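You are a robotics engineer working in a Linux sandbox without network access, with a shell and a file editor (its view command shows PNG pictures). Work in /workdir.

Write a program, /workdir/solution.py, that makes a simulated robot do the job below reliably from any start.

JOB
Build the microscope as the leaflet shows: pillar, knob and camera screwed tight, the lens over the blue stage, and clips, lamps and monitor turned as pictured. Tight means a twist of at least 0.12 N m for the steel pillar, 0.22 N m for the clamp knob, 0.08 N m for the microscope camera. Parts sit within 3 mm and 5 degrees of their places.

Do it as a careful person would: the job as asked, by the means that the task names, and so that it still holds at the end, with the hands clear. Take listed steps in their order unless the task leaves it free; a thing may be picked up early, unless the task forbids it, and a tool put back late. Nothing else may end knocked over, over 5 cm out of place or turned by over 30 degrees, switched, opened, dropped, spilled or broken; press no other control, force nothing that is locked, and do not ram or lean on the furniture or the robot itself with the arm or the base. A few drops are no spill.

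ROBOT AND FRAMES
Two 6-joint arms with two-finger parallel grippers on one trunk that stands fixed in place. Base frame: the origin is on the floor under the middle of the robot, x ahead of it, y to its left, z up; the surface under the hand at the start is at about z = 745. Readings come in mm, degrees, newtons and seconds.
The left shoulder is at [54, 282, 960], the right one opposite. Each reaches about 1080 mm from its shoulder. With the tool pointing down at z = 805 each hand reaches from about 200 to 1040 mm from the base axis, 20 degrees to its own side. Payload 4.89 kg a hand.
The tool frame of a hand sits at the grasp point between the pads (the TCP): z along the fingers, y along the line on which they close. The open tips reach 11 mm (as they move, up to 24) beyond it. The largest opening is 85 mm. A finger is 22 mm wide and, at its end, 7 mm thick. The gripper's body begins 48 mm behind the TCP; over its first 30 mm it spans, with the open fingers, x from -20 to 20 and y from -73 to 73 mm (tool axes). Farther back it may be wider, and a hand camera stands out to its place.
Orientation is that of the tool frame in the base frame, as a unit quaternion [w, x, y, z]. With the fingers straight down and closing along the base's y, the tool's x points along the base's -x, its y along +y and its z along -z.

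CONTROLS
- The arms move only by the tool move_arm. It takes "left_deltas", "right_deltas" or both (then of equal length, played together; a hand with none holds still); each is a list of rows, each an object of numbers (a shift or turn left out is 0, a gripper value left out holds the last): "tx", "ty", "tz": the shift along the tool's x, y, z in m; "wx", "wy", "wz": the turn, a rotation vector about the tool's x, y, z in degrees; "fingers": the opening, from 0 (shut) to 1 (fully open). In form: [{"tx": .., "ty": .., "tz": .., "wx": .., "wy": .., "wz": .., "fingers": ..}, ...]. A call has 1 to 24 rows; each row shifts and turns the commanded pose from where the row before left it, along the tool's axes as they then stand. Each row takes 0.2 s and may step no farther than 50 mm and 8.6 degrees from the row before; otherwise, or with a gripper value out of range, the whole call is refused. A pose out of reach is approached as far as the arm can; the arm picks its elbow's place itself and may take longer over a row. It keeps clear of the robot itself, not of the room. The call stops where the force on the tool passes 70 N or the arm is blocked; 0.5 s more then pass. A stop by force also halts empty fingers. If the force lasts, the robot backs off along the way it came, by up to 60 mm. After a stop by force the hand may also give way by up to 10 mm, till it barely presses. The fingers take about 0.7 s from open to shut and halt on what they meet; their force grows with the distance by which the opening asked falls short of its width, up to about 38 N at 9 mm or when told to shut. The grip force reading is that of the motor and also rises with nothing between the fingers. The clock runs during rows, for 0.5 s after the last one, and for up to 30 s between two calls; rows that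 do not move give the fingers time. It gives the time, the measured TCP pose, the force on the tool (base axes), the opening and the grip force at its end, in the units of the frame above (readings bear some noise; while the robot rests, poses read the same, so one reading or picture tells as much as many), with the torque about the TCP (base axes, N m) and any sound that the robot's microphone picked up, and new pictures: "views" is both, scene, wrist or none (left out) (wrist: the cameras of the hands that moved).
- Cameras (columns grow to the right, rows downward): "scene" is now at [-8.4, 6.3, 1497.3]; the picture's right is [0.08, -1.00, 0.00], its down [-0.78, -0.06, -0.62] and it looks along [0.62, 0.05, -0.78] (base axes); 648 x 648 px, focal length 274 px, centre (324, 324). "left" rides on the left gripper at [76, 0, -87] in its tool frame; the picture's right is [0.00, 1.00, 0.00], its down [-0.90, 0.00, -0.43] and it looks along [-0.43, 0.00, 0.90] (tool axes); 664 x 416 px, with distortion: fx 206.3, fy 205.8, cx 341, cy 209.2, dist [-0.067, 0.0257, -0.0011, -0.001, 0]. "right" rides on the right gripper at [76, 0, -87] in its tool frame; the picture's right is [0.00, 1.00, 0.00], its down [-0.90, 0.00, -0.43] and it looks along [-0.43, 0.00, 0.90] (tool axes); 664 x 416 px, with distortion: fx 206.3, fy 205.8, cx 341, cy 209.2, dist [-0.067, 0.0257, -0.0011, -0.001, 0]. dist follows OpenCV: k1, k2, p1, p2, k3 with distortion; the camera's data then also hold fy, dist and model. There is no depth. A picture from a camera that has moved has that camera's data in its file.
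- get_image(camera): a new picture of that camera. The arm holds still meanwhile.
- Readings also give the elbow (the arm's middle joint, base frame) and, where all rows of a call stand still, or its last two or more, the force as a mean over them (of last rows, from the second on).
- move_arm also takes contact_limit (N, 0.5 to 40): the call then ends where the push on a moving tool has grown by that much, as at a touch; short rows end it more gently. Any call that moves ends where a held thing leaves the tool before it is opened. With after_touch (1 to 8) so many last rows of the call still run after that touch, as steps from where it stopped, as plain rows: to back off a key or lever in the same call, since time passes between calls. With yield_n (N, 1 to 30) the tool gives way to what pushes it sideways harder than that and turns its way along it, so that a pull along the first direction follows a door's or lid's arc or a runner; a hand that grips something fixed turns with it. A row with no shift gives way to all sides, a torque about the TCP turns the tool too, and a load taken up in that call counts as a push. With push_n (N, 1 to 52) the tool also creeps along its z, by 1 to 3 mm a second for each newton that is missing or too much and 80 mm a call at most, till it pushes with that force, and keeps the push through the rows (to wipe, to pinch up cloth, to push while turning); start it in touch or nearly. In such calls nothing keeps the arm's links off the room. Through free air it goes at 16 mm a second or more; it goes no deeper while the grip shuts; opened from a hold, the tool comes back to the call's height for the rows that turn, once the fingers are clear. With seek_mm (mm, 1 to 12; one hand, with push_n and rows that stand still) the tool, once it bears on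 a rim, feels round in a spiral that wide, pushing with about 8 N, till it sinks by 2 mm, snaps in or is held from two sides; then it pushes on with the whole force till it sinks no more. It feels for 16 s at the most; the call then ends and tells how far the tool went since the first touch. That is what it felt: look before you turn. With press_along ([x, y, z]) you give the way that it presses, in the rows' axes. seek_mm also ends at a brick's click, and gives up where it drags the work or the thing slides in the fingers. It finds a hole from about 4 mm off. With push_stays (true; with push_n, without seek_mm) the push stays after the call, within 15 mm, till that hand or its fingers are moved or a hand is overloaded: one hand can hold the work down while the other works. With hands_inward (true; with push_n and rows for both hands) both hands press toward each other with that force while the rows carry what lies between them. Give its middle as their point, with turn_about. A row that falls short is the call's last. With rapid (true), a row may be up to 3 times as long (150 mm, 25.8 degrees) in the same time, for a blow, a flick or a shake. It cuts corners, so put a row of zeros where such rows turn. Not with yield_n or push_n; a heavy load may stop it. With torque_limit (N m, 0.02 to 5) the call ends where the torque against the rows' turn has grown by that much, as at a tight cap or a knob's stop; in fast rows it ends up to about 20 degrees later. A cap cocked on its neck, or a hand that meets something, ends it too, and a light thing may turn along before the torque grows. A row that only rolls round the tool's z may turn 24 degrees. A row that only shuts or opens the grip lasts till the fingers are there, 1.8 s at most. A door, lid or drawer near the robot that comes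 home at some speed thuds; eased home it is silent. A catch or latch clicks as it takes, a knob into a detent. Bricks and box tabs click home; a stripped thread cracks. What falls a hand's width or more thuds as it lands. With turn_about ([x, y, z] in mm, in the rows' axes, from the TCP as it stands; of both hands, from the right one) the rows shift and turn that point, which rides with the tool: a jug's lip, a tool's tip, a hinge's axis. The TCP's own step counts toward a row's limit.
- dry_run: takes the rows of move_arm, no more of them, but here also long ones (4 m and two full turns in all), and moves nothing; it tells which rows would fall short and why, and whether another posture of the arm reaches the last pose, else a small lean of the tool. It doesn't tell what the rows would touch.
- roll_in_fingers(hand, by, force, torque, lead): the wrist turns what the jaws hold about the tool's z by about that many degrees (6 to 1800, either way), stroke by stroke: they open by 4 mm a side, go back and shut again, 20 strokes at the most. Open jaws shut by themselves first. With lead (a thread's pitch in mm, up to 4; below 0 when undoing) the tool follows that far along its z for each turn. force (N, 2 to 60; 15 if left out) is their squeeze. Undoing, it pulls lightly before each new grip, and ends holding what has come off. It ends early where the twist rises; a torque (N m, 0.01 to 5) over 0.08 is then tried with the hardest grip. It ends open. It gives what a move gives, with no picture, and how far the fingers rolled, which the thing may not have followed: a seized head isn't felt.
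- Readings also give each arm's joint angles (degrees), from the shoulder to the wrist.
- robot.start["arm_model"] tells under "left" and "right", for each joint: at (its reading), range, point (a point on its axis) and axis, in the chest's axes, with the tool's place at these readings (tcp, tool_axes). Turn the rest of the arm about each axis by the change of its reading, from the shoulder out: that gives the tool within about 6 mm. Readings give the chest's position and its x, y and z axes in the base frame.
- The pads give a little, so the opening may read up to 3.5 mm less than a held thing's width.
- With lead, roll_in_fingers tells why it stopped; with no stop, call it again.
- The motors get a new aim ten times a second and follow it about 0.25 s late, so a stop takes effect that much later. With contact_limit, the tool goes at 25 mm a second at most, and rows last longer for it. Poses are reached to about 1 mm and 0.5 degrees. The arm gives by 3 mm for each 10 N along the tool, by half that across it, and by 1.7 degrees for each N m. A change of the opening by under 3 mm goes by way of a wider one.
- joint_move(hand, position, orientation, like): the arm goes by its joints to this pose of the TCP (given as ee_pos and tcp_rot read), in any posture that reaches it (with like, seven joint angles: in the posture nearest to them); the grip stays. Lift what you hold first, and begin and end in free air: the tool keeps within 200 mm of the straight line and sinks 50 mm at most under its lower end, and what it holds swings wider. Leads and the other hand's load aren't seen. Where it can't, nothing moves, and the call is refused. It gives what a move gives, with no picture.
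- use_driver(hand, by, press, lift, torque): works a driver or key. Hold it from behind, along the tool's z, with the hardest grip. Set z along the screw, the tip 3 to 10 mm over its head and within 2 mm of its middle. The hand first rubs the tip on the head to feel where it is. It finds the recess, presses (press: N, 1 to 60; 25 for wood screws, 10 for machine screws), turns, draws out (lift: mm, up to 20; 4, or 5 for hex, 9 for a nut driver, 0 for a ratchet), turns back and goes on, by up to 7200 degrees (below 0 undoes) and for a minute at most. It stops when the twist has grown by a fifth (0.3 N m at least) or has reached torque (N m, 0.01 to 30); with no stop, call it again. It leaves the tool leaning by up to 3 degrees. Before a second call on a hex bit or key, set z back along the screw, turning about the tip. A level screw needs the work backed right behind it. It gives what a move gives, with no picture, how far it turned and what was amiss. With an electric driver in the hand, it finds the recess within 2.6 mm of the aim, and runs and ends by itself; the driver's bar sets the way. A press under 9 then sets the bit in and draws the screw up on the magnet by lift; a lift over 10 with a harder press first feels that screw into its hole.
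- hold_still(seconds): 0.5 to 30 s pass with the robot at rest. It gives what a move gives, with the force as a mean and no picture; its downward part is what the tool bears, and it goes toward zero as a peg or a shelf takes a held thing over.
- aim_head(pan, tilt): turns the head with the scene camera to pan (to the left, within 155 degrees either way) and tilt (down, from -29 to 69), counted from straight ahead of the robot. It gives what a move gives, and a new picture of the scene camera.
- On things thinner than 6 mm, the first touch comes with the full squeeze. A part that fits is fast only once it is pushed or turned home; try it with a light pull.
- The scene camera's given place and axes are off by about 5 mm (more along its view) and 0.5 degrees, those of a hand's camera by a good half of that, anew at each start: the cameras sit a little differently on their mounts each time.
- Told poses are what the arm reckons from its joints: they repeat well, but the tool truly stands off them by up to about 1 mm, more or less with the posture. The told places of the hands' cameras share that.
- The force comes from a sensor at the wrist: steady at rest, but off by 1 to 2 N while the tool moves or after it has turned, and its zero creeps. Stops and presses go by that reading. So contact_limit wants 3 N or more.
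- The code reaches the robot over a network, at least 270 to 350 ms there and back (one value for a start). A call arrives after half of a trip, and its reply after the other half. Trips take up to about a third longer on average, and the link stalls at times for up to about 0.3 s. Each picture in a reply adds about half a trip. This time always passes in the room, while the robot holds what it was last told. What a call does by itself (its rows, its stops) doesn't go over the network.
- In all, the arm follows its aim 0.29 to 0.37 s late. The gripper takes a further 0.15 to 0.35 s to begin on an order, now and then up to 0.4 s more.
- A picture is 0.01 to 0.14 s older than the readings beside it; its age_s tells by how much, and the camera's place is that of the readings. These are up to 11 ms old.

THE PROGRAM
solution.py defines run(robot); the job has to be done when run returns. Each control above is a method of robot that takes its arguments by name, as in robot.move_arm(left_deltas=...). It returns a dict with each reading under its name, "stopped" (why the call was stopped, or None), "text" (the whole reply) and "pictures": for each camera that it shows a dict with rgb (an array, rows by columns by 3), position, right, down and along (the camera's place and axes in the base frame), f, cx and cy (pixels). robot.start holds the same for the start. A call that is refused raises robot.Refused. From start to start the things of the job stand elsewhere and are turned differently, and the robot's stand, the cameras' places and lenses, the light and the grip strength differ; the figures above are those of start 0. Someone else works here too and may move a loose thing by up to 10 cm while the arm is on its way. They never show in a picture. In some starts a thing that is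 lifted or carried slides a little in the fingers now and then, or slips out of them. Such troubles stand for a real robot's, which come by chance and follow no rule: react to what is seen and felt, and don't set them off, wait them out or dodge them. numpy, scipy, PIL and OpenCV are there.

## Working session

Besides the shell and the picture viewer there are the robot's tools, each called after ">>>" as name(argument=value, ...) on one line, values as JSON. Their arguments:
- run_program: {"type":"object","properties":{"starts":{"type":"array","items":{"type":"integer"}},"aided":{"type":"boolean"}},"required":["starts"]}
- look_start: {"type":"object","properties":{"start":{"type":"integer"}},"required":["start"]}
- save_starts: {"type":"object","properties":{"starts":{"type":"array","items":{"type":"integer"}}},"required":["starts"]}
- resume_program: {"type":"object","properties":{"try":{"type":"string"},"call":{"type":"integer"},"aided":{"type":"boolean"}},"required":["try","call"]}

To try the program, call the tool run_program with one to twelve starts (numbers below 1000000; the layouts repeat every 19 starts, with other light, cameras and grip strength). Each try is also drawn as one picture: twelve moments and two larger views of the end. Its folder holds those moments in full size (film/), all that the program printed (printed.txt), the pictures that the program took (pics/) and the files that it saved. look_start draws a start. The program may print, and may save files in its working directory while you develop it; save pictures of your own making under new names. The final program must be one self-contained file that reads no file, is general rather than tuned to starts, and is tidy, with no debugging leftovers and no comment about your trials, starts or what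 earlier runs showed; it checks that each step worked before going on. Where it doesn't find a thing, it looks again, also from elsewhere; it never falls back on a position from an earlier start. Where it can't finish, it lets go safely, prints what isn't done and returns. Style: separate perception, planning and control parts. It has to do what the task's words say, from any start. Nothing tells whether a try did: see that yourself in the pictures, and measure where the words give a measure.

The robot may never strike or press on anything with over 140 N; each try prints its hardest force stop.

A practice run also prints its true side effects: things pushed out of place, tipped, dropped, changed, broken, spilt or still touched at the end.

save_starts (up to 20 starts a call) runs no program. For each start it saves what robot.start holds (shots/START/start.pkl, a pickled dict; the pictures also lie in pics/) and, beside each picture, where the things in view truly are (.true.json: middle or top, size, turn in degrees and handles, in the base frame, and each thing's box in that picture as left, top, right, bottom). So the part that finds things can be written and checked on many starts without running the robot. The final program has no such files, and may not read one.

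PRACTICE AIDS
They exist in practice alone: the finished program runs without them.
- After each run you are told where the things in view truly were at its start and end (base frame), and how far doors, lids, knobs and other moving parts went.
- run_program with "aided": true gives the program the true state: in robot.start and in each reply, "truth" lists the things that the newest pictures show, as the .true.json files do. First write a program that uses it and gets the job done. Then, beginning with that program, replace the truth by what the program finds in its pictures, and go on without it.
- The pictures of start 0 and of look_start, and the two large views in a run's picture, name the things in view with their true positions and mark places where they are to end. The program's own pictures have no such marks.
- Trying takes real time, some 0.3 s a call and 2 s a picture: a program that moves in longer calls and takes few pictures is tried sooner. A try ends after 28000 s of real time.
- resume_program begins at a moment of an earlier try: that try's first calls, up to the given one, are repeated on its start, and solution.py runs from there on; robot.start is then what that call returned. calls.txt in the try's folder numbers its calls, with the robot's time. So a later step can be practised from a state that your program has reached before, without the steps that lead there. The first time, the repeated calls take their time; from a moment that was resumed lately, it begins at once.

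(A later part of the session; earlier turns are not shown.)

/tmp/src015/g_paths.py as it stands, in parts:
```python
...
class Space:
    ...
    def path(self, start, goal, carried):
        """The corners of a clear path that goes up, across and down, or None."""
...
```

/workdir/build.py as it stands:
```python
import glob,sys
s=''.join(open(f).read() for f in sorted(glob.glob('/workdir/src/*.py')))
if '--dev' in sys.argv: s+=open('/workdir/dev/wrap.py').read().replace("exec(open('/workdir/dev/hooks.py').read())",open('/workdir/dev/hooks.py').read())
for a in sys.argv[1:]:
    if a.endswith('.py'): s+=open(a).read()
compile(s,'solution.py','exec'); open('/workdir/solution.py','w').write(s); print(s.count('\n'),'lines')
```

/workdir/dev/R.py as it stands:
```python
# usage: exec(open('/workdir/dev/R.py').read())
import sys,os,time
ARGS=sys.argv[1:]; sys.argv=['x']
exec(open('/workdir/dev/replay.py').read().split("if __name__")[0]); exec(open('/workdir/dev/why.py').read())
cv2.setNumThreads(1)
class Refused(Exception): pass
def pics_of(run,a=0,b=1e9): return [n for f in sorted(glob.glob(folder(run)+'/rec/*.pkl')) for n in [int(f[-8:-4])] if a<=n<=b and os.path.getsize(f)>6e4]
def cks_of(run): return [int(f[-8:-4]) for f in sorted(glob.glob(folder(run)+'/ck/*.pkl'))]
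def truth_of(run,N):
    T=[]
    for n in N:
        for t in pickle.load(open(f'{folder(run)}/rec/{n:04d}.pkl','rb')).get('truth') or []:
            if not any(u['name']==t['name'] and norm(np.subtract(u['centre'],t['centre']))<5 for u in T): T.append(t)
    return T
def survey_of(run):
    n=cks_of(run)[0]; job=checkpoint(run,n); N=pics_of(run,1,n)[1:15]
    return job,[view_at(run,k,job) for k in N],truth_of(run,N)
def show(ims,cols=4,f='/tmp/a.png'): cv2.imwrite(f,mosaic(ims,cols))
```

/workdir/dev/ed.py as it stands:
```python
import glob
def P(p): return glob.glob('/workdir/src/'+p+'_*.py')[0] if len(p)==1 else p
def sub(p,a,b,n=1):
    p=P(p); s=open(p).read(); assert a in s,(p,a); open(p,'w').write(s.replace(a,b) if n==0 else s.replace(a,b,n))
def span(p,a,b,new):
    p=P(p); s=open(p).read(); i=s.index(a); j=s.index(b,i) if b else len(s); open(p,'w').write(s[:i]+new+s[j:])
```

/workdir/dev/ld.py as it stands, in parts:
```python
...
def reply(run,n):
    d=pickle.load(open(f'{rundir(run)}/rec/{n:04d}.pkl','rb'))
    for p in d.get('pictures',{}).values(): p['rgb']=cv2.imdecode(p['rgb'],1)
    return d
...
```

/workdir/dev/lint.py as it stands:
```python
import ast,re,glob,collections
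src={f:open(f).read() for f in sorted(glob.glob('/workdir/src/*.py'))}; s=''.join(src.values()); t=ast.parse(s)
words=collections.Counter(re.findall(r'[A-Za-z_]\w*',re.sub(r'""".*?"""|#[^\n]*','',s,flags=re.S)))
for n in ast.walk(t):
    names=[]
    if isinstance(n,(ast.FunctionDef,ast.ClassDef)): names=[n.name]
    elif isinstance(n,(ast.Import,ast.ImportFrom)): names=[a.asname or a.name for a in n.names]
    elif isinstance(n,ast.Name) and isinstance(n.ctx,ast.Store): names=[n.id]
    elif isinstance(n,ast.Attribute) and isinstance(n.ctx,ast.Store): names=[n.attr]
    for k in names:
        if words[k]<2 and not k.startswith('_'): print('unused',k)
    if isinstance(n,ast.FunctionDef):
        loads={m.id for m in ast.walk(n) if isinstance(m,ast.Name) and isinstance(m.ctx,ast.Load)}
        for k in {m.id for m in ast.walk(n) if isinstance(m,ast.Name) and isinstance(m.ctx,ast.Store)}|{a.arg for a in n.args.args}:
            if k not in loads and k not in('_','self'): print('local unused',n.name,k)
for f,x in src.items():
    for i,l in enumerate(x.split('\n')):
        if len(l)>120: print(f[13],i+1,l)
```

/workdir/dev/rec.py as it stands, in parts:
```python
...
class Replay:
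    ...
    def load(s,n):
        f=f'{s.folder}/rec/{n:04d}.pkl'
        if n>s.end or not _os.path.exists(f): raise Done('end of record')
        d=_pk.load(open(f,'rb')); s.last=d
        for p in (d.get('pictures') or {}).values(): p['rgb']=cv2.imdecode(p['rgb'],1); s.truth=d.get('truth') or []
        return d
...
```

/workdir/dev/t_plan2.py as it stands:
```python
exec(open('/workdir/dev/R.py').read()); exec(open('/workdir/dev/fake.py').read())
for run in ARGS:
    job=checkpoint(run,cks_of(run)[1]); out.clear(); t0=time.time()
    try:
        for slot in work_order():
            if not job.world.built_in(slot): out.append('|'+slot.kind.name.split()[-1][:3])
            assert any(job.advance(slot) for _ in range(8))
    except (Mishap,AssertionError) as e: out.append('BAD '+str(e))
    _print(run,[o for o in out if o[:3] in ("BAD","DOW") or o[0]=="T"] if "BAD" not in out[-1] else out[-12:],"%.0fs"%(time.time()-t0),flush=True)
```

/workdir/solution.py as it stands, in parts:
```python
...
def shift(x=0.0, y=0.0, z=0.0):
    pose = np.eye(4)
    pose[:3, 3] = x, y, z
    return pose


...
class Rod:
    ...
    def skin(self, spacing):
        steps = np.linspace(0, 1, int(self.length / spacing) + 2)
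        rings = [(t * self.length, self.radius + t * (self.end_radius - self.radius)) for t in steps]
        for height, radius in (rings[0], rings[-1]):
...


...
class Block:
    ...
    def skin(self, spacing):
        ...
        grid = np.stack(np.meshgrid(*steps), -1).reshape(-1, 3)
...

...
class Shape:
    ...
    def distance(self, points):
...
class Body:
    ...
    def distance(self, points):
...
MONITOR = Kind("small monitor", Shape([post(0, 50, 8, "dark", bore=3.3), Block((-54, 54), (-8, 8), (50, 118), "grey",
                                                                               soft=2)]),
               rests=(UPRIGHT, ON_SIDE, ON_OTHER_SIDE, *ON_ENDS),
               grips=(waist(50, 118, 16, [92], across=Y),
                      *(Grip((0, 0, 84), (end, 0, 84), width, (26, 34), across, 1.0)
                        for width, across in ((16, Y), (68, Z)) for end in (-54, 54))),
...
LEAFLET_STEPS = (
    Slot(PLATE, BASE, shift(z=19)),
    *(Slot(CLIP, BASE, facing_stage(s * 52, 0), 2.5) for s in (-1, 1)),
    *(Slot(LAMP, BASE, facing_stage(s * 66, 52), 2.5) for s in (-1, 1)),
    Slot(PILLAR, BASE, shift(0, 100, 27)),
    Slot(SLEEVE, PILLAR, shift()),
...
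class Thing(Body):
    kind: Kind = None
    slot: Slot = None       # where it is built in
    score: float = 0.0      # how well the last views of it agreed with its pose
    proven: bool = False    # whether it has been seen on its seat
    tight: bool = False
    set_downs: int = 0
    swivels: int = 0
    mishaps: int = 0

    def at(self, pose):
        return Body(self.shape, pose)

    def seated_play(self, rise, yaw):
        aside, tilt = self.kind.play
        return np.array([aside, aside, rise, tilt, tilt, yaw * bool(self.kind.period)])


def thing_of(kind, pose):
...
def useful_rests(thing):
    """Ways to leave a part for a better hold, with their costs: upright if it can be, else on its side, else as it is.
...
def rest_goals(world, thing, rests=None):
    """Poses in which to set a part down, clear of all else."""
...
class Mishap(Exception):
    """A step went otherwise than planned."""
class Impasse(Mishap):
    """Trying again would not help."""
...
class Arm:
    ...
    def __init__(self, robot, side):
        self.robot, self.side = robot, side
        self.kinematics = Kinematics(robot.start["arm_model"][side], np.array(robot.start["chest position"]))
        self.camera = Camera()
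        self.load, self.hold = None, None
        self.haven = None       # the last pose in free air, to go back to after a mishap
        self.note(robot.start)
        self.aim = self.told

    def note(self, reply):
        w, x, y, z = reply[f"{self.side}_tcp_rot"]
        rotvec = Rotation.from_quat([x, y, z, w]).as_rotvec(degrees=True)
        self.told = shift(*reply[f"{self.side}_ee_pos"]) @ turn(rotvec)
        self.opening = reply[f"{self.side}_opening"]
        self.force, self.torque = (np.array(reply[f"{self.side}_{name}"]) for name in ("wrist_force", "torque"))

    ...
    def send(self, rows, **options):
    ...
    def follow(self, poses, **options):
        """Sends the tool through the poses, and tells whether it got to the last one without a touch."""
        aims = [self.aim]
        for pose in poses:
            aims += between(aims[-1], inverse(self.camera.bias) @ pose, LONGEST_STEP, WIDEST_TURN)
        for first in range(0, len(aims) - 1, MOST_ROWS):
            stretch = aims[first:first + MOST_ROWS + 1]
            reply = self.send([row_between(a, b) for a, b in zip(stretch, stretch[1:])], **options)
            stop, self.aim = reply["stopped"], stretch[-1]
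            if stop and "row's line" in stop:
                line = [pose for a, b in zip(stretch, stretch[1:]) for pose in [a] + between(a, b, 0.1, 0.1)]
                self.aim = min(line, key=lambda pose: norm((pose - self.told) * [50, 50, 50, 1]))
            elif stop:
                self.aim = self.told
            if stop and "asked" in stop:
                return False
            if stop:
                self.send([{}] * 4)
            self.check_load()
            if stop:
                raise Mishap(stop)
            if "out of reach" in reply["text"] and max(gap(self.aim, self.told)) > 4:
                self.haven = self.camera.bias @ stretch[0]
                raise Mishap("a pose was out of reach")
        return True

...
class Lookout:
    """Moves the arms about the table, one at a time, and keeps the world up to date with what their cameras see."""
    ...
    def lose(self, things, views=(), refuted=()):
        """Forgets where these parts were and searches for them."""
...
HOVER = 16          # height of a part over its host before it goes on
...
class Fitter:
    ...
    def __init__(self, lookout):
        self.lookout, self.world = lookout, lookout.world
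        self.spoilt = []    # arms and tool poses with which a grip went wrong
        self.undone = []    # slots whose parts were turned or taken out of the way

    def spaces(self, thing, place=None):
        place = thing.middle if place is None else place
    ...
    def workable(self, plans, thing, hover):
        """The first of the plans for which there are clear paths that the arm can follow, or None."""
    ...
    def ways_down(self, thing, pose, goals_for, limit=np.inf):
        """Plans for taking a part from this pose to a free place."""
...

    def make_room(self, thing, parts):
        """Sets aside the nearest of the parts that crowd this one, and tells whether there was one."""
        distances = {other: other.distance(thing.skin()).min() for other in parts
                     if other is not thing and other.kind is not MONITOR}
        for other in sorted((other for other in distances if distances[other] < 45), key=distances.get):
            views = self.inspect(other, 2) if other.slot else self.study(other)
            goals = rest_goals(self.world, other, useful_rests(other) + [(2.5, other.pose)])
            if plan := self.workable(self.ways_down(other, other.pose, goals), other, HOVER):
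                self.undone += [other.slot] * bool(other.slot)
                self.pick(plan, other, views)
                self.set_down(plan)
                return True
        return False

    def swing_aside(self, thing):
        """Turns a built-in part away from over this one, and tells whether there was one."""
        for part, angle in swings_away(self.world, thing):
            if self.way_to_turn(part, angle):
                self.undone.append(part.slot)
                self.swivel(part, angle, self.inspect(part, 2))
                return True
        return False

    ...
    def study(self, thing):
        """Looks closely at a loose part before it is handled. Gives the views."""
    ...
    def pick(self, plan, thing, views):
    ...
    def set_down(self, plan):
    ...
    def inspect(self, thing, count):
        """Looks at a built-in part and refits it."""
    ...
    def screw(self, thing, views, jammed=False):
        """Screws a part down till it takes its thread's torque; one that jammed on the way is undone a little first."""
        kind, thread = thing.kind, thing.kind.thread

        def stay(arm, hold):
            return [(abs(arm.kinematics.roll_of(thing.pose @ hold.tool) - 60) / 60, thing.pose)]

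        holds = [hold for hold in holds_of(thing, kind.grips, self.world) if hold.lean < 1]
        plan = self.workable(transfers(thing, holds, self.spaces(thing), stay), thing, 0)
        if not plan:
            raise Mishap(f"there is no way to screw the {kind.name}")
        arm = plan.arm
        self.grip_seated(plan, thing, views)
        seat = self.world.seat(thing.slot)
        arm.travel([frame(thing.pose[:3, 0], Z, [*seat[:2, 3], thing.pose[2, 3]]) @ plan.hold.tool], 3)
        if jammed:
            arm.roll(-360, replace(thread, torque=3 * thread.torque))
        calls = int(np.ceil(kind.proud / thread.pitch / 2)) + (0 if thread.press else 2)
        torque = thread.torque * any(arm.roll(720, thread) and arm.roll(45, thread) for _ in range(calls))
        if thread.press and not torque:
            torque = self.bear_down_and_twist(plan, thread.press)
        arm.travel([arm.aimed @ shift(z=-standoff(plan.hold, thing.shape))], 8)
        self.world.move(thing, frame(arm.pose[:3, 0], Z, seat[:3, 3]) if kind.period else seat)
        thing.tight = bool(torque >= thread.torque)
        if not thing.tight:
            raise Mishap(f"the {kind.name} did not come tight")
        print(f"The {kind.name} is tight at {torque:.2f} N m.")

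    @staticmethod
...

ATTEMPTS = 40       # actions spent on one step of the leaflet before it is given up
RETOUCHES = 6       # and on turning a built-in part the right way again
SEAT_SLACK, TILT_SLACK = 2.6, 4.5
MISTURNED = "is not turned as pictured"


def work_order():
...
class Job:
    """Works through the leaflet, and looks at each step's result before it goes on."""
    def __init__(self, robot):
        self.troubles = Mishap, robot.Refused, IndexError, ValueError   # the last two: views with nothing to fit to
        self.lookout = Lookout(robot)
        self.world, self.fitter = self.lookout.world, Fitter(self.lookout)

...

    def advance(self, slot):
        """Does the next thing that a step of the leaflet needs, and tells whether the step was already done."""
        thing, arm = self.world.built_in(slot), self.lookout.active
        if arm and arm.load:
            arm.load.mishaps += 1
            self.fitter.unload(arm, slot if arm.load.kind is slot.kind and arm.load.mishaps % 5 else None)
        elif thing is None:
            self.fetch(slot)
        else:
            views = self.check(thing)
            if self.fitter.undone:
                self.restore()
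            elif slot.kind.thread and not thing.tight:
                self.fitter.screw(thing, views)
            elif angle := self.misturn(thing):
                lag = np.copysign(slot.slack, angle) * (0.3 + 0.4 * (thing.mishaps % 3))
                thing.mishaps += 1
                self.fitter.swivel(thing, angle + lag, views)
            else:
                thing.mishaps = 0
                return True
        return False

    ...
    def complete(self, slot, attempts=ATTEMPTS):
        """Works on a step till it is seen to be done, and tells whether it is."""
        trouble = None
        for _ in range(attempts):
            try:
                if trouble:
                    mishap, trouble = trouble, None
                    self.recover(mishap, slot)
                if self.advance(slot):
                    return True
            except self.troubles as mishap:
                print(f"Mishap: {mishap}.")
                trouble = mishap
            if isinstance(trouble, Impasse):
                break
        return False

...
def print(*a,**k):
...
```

```bash
cd /workdir; cp -r src keep/src_037; cat > /tmp/e.py <<'EOF'
import sys
sys.path.insert(0,'/workdir/dev')
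from ed import *
sub('i','''        self.note(robot.start)
''','''        self.knocks = 0         # moves that the robot has stopped for their force
        self.note(robot.start)
''')
sub('i','''        self.opening = reply[f"{self.side}_opening"]
''','''        self.clock, self.opening = reply["clock"], reply[f"{self.side}_opening"]
''')
sub('i','''            if stop:
                self.send([{}] * 4)
''','''            if stop:
                self.knocks += "passed its limit" in stop
                self.send([{}] * 4)
''')
sub('k','''were turned or taken out of the way
''','''were turned or taken out of the way
        self.false_starts = {slot.kind.name: 0 for slot in LEAFLET_STEPS}   # screwings that did not end tight
''')
span('k','''    def make_room(self, thing, parts):''','''    def swing_aside(self, thing):''','''    def set_aside(self, thing):
        """Takes a part, loose or built in, to a free place, and tells whether there was a way to."""
        views = self.inspect(thing, 2) if thing.slot else self.study(thing)
        goals = rest_goals(self.world, thing, useful_rests(thing) + [(2.5, thing.pose)])
        if plan := self.workable(self.ways_down(thing, thing.pose, goals), thing, HOVER):
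            self.undone += [thing.slot] * bool(thing.slot and not thing.kind.thread)
            self.pick(plan, thing, views)
            self.set_down(plan)
        return bool(plan)

    def make_room(self, thing, parts):
        """Sets aside the nearest of the parts that crowd this one, and tells whether there was one."""
        distances = {other: other.distance(thing.skin()).min() for other in parts
                     if other is not thing and other.kind is not MONITOR}
        return any(self.set_aside(other) for other in sorted(distances, key=distances.get) if distances[other] < 45)

''')
sub('k','''        if not thing.tight:
            raise Mishap(f"the {kind.name} did not come tight")''','''        if not thing.tight:
            self.false_starts[kind.name] += 1
            thing.ran_free = not thread.press
            raise Mishap(f"the {kind.name} did not come tight")''')
sub('e','''    tight: bool = False
''','''    tight: bool = False
    ran_free: bool = False  # whether it has been turned for its whole thread without taking hold
''')
sub('l','''SEAT_SLACK, TILT_SLACK''','''FALSE_STARTS = 4    # screwings of one part that may fail
KNOCKS = 3          # force stops after which the work is given up
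WORKING_TIME = 4500  # seconds after which it is given up
SEAT_SLACK, TILT_SLACK''')
sub('l','''    def advance(self, slot):''','''    def tighten(self, thing, views):
        """Screws a part tight. One that took no thread may be upside down, so it is taken off and looked at anew."""
        if self.fitter.false_starts[thing.kind.name] >= FALSE_STARTS:
            raise Impasse(f"the {thing.kind.name} can't be screwed tight")
        ran_free, thing.ran_free = thing.ran_free, False
        if ran_free and self.fitter.set_aside(thing):
            self.lookout.lose([thing])
        else:
            self.fitter.screw(thing, views)

    def mind_limits(self):
        """Gives up where going on would do more harm than good."""
        if sum(arm.knocks for arm in self.lookout.arms) >= KNOCKS:
            raise Impasse("the hands keep running into things")
        if max(arm.clock for arm in self.lookout.arms) > self.closing_time:
            raise Impasse("the working time is used up")

    def advance(self, slot):''')
sub('l','''                self.fitter.screw(thing, views)
            elif angle''','''                self.tighten(thing, views)
            elif angle''')
sub('l','''                if self.advance(slot):''','''                self.mind_limits()
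                if self.advance(slot):''')
sub('l','''        self.lookout = Lookout(robot)
''','''        self.closing_time = robot.start["clock"] + WORKING_TIME
        self.lookout = Lookout(robot)
''')
span('l','ATTEMPTS = 40','SEAT_SLACK, TILT_SLACK =','''ATTEMPTS = 40           # actions spent on one step of the leaflet before it is given up
RETOUCHES = 6           # and on turning a built-in part the right way again
FALSE_STARTS = 4        # screwings of one part that may fail
KNOCKS = 3              # force stops after which the work is given up
WORKING_TIME = 4500     # seconds after which it is given up
''')
EOF
python3 /tmp/e.py; python3 build.py && python3 dev/lint.py; diff -r keep/src_037 src | head -150; tail -5 solution.py; grep -nE "truth|DROP|open\(|pickle" solution.py | head; python3 - <<'EOF'
import pickle,glob
names={}
for f in sorted(glob.glob('/workdir/runs/037_start212/rec/*.pkl'))[::1]:
    r=pickle.load(open(f,'rb'))
    try:
        name=r[0]; d=r[-1]
        names.setdefault(name,set()).add(type(d.get('clock')).__name__)
    except Exception as e:
        print(type(r), e, str(r)[:200]); break
print(names)
EOF
grep -n "def pick" -A32 src/k_*.py; grep -n "def useful_rests" -A12 src/*.py
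```

```text
2746 lines
unused run
diff -r keep/src_037/e_world.py src/e_world.py
24a25
>     ran_free: bool = False  # whether it has been turned for its whole thread without taking hold
diff -r keep/src_037/i_arm.py src/i_arm.py
36a37
>         self.knocks = 0         # moves that the robot has stopped for their force
44c45
<         self.opening = reply[f"{self.side}_opening"]
---
>         self.clock, self.opening = reply["clock"], reply[f"{self.side}_opening"]
92a94
>                 self.knocks += "passed its limit" in stop
diff -r keep/src_037/k_fitter.py src/k_fitter.py
27a28
>         self.false_starts = {slot.kind.name: 0 for slot in LEAFLET_STEPS}   # screwings that did not end tight
110a112,121
>     def set_aside(self, thing):
>         """Takes a part, loose or built in, to a free place, and tells whether there was a way to."""
>         views = self.inspect(thing, 2) if thing.slot else self.study(thing)
>         goals = rest_goals(self.world, thing, useful_rests(thing) + [(2.5, thing.pose)])
>         if plan := self.workable(self.ways_down(thing, thing.pose, goals), thing, HOVER):
>             self.undone += [thing.slot] * bool(thing.slot and not thing.kind.thread)
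>             self.pick(plan, thing, views)
>             self.set_down(plan)
>         return bool(plan)
> 
115,123c126
<         for other in sorted((other for other in distances if distances[other] < 45), key=distances.get):
<             views = self.inspect(other, 2) if other.slot else self.study(other)
<             goals = rest_goals(self.world, other, useful_rests(other) + [(2.5, other.pose)])
<             if plan := self.workable(self.ways_down(other, other.pose, goals), other, HOVER):
<                 self.undone += [other.slot] * bool(other.slot)
<                 self.pick(plan, other, views)
<                 self.set_down(plan)
<                 return True
<         return False
---
>         return any(self.set_aside(other) for other in sorted(distances, key=distances.get) if distances[other] < 45)
369a373,374
>             self.false_starts[kind.name] += 1
>             thing.ran_free = not thread.press
diff -r keep/src_037/l_job.py src/l_job.py
7,8c7,11
< ATTEMPTS = 40       # actions spent on one step of the leaflet before it is given up
< RETOUCHES = 6       # and on turning a built-in part the right way again
---
> ATTEMPTS = 40           # actions spent on one step of the leaflet before it is given up
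> RETOUCHES = 6           # and on turning a built-in part the right way again
> FALSE_STARTS = 4        # screwings of one part that may fail
> KNOCKS = 3              # force stops after which the work is given up
> WORKING_TIME = 4500     # seconds after which it is given up
27a31
>         self.closing_time = robot.start["clock"] + WORKING_TIME
86a91,107
>     def tighten(self, thing, views):
>         """Screws a part tight. One that took no thread may be upside down, so it is taken off and looked at anew."""
>         if self.fitter.false_starts[thing.kind.name] >= FALSE_STARTS:
>             raise Impasse(f"the {thing.kind.name} can't be screwed tight")
>         ran_free, thing.ran_free = thing.ran_free, False
>         if ran_free and self.fitter.set_aside(thing):
>             self.lookout.lose([thing])
>         else:
>             self.fitter.screw(thing, views)
> 
>     def mind_limits(self):
>         """Gives up where going on would do more harm than good."""
>         if sum(arm.knocks for arm in self.lookout.arms) >= KNOCKS:
>             raise Impasse("the hands keep running into things")
>         if max(arm.clock for arm in self.lookout.arms) > self.closing_time:
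>             raise Impasse("the working time is used up")
> 
100c121
<                 self.fitter.screw(thing, views)
---
>                 self.tighten(thing, views)
132a154
>                 self.mind_limits()


def run(robot):
    cv2.setNumThreads(1)
    Job(robot).do()
<class 'dict'> 0 {'stopped': None, 'text': 'clock: 0.0\nleft_ee_pos: [610.3, 304.9, 1007.0]\nleft_tcp_rot: [0.0, 0.0, 1.0, 0.0]\nleft_wrist_force: [0.0, 0.0, 0.0]\nleft_torque: [0.0, 0.0, 0.0]\nleft_opening: 85.1\nlef
{}
204:    def pick(self, plan, thing, views):
205-        arm, planned, before = plan.arm, thing.pose, thing.score
206-        views = [view for view in views if view.camera is arm.camera] + [self.approach(plan, thing)]
207-        self.world.confirm(thing, views)
208-        self.expect(thing, views, before)
209-        if max(gap(planned, thing.pose)) > 5:
210-            raise Mishap(f"the {thing.kind.name} lies otherwise than it seemed")
211-        self.reach_round(plan, thing)
212-        tips = carry(thing.pose @ plan.hold.tool, tip_reach(plan.hold.width) * Z)
213-        if thing.skin()[:, 2].max() - tips[2] < SHALLOW:
214-            arm.set_fingers(plan.hold.width + 5)
215-            arm.creep(shift(z=-4) @ arm.aimed, 0.4, 3)
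216-        grip = arm.pose
217-        self.close_on(plan, thing)
218-        off = inverse(thing.pose @ plan.hold.tool) @ grip
219-        arm.load, arm.hold = thing, replace(plan.hold, tool=plan.hold.tool @ shift(off[0, 3], 0, off[2, 3]))
220-        thing.slot, thing.proven = None, False
221-        space = self.lookout.space(arm)
222-        rise = 24 if space.is_clear([grip, shift(z=120) @ grip], arm.carried, 3, leaving=True) else 3
223-        arm.haven = shift(z=rise) @ arm.aimed
224-        arm.travel([arm.haven], 4)
225-
226-    def look_with_load(self, arm, goal):
227-        """Takes a view and finds in it how the load lies in the fingers, which has to suit the goal."""
228-        view, load = self.lookout.look(arm), arm.load
229-        view.load, expected = None, load.pose
230-        load.pose = pose_in_hand(load, arm.hold.grip, view)
231-        arm.hold = replace(arm.hold, tool=inverse(load.pose) @ arm.pose)
232-        view.load = load.at(load.pose)
233-        if max(gap(expected, load.pose)) > 5 and not station(self.lookout.space(arm), load.at(goal), arm.hold, True):
234-            raise Mishap(f"the {load.kind.name} slid in the fingers")
235-        return view
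236-
src/h_holds.py:209:def useful_rests(thing):
src/h_holds.py-210-    """Ways to leave a part for a better hold, with their costs: upright if it can be, else on its side, else as it is.
src/h_holds.py-211-
src/h_holds.py-212-    A flat part may be let go on a slant, from which it settles upright.
src/h_holds.py-213-    """
src/h_holds.py-214-    kind, size = thing.kind, thing.shape.high - thing.shape.low
src/h_holds.py-215-    rests = [(0.0, stand) for stand in kind.stands]
src/h_holds.py-216-    rests += [(8.5 if kind.stands else 2.5, thing.pose)] * (not thing.set_downs)
src/h_holds.py-217-    if size[2] < 0.4 * size[0]:
src/h_holds.py-218-        return rests + [(slant / 20, turn(slant * X) @ turn(yaw * Z))
src/h_holds.py-219-                        for slant in (30, 62) for yaw in np.arange(0, kind.period or 1, 45)]
src/h_holds.py-220-    return rests + [(3.5 if kind.stands else 0.0, rest) for rest in kind.rests if abs(rest[2, 2]) < 0.5]
src/h_holds.py-221-
```

```bash
cd /tmp/w; export OMP_NUM_THREADS=1; timeout 45 python3 /workdir/dev/t_plan2.py 25_116 2>&1 | tail -16 | cut -c1-160; cd /workdir; timeout 40 python3 - <<'EOF'
import pickle,glob,sys,types
sys.path.insert(0,'/workdir')
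import solution as S
s=pickle.load(open(glob.glob('shots/*/start.pkl')[0],'rb'))
class R:
    start=s
    class Refused(Exception): pass
j=S.Job(R()); j.mind_limits(); print(j.closing_time, j.fitter.false_starts)
t=S.thing_of(S.KNOB,S.shift(z=800))
j.fitter.screw=lambda *a: print('screw'); j.fitter.set_aside=lambda t: print('aside') or True; j.lookout.lose=lambda t: print('lose')
j.tighten(t,[]); t.ran_free=True; j.tighten(t,[]); j.tighten(t,[])
EOF
grep -n "Thing(" solution.py; tail -3 solution.py
```

```text
Traceback (most recent call last):
  File "/workdir/dev/t_plan2.py", line 7, in <module>
    assert any(job.advance(slot) for _ in range(8))
           ~~~^^^^^^^^^^^^^^^^^^^^^^^^^^^^^^^^^^^^^
  File "/workdir/dev/t_plan2.py", line 7, in <genexpr>
    assert any(job.advance(slot) for _ in range(8))
               ~~~~~~~~~~~^^^^^^
  File "wrap.py", line 35, in g
  File "/workdir/src/l_job.py", line 121, in advance
    self.tighten(thing, views)
    ~~~~~~~~~~~~^^^^^^^^^^^^^^
  File "/workdir/src/l_job.py", line 93, in tighten
    if self.fitter.false_starts[thing.kind.name] >= FALSE_STARTS:
       ^^^^^^^^^^^^^^^^^^^^^^^^
AttributeError: 'Fitter' object has no attribute 'false_starts'
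4500.0 {'stage plate': 0, 'stage clip': 0, 'spot lamp': 0, 'steel pillar': 0, 'spacer sleeve': 0, 'focus arm': 0, 'brass washer': 0, 'clamp knob': 0, 'zoom lens': 0, 'microscope camera': 0, 'small monitor': 0}
screw
aside
lose
screw
927:class Thing(Body):
947:    return Thing(kind.shape, pose, kind)
def run(robot):
    cv2.setNumThreads(1)
    Job(robot).do()
```

```bash
cd /tmp/w; export OMP_NUM_THREADS=1; cat /workdir/dev/t_plan2.py; grep -n "undone" /workdir/dev/*.py | cut -c1-200; sed 's/^for slot/job.fitter.false_starts={s.kind.name:0 for s in LEAFLET_STEPS}\nfor slot/' /workdir/dev/t_plan2.py > /workdir/dev/t_plan3.py; timeout 45 python3 /workdir/dev/t_plan3.py 25_116 2>&1 | tail -8 | cut -c1-160; python3 - <<'EOF'
import pickle,glob,collections
c=collections.Counter()
for f in sorted(glob.glob('/workdir/runs/037_start212/rec/*.pkl')):
    r=pickle.load(open(f,'rb'))
    d=r if isinstance(r,dict) else r[-1]
    c[(type(d.get('clock')).__name__, 'left_opening' in d or 'right_opening' in d, 'fingers rolled' in d)]+=1
print(c)
EOF
cd /workdir; python3 build.py; python3 dev/lint.py; cp solution.py keep/solution_038.py
```

```text
exec(open('/workdir/dev/R.py').read()); exec(open('/workdir/dev/fake.py').read())
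for run in ARGS:
    job=checkpoint(run,cks_of(run)[1]); out.clear(); t0=time.time()
    try:
        for slot in work_order():
            if not job.world.built_in(slot): out.append('|'+slot.kind.name.split()[-1][:3])
            assert any(job.advance(slot) for _ in range(8))
    except (Mishap,AssertionError) as e: out.append('BAD '+str(e))
    _print(run,[o for o in out if o[:3] in ("BAD","DOW") or o[0]=="T"] if "BAD" not in out[-1] else out[-12:],"%.0fs"%(time.time()-t0),flush=True)
/workdir/dev/replay.py:8:    job=_U(open(f,'rb')).load(); job.fitter.__dict__.setdefault('undone',[]); return job
  File "wrap.py", line 35, in g
  File "/workdir/src/l_job.py", line 121, in advance
    self.tighten(thing, views)
    ~~~~~~~~~~~~^^^^^^^^^^^^^^
  File "/workdir/src/l_job.py", line 93, in tighten
    if self.fitter.false_starts[thing.kind.name] >= FALSE_STARTS:
       ^^^^^^^^^^^^^^^^^^^^^^^^
AttributeError: 'Fitter' object has no attribute 'false_starts'
Counter({('float', True, False): 664, ('NoneType', False, False): 206, ('float', True, True): 10})
2746 lines
unused run
```

```bash
cd /tmp/w; export OMP_NUM_THREADS=1; sed 's/^    try:/    job.fitter.false_starts={s.kind.name:0 for s in LEAFLET_STEPS}\n    try:/' /workdir/dev/t_plan2.py > /workdir/dev/t_plan3.py; timeout 60 python3 /workdir/dev/t_plan3.py 25_116 2>&1 | tail -8 | cut -c1-200; cd /workdir; cmp solution.py keep/solution_038.py && echo plain; head -30 solution.py
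```

```text
25_116 ['DOWN90'] 26s
plain
"""Builds the board microscope of the leaflet with two arms.

Parts of the file: geometry and shapes, perception, planning, control, and the job itself.
Lengths are in mm, angles in degrees, poses are 4 x 4 matrices.
"""
import heapq
import itertools
from contextlib import suppress
from dataclasses import dataclass, field, replace
from functools import cached_property, lru_cache

import cv2
import numpy as np
from scipy.spatial import cKDTree
from scipy.spatial.transform import Rotation

# ======================================================================================
# Geometry
# ======================================================================================

X, Y, Z = np.eye(3)
ORIGIN = np.zeros(3)


def unit(v):
    v = np.asarray(v, float)
    return v / np.maximum(np.linalg.norm(v, axis=-1, keepdims=True), 1e-9)


def norm(v):
```

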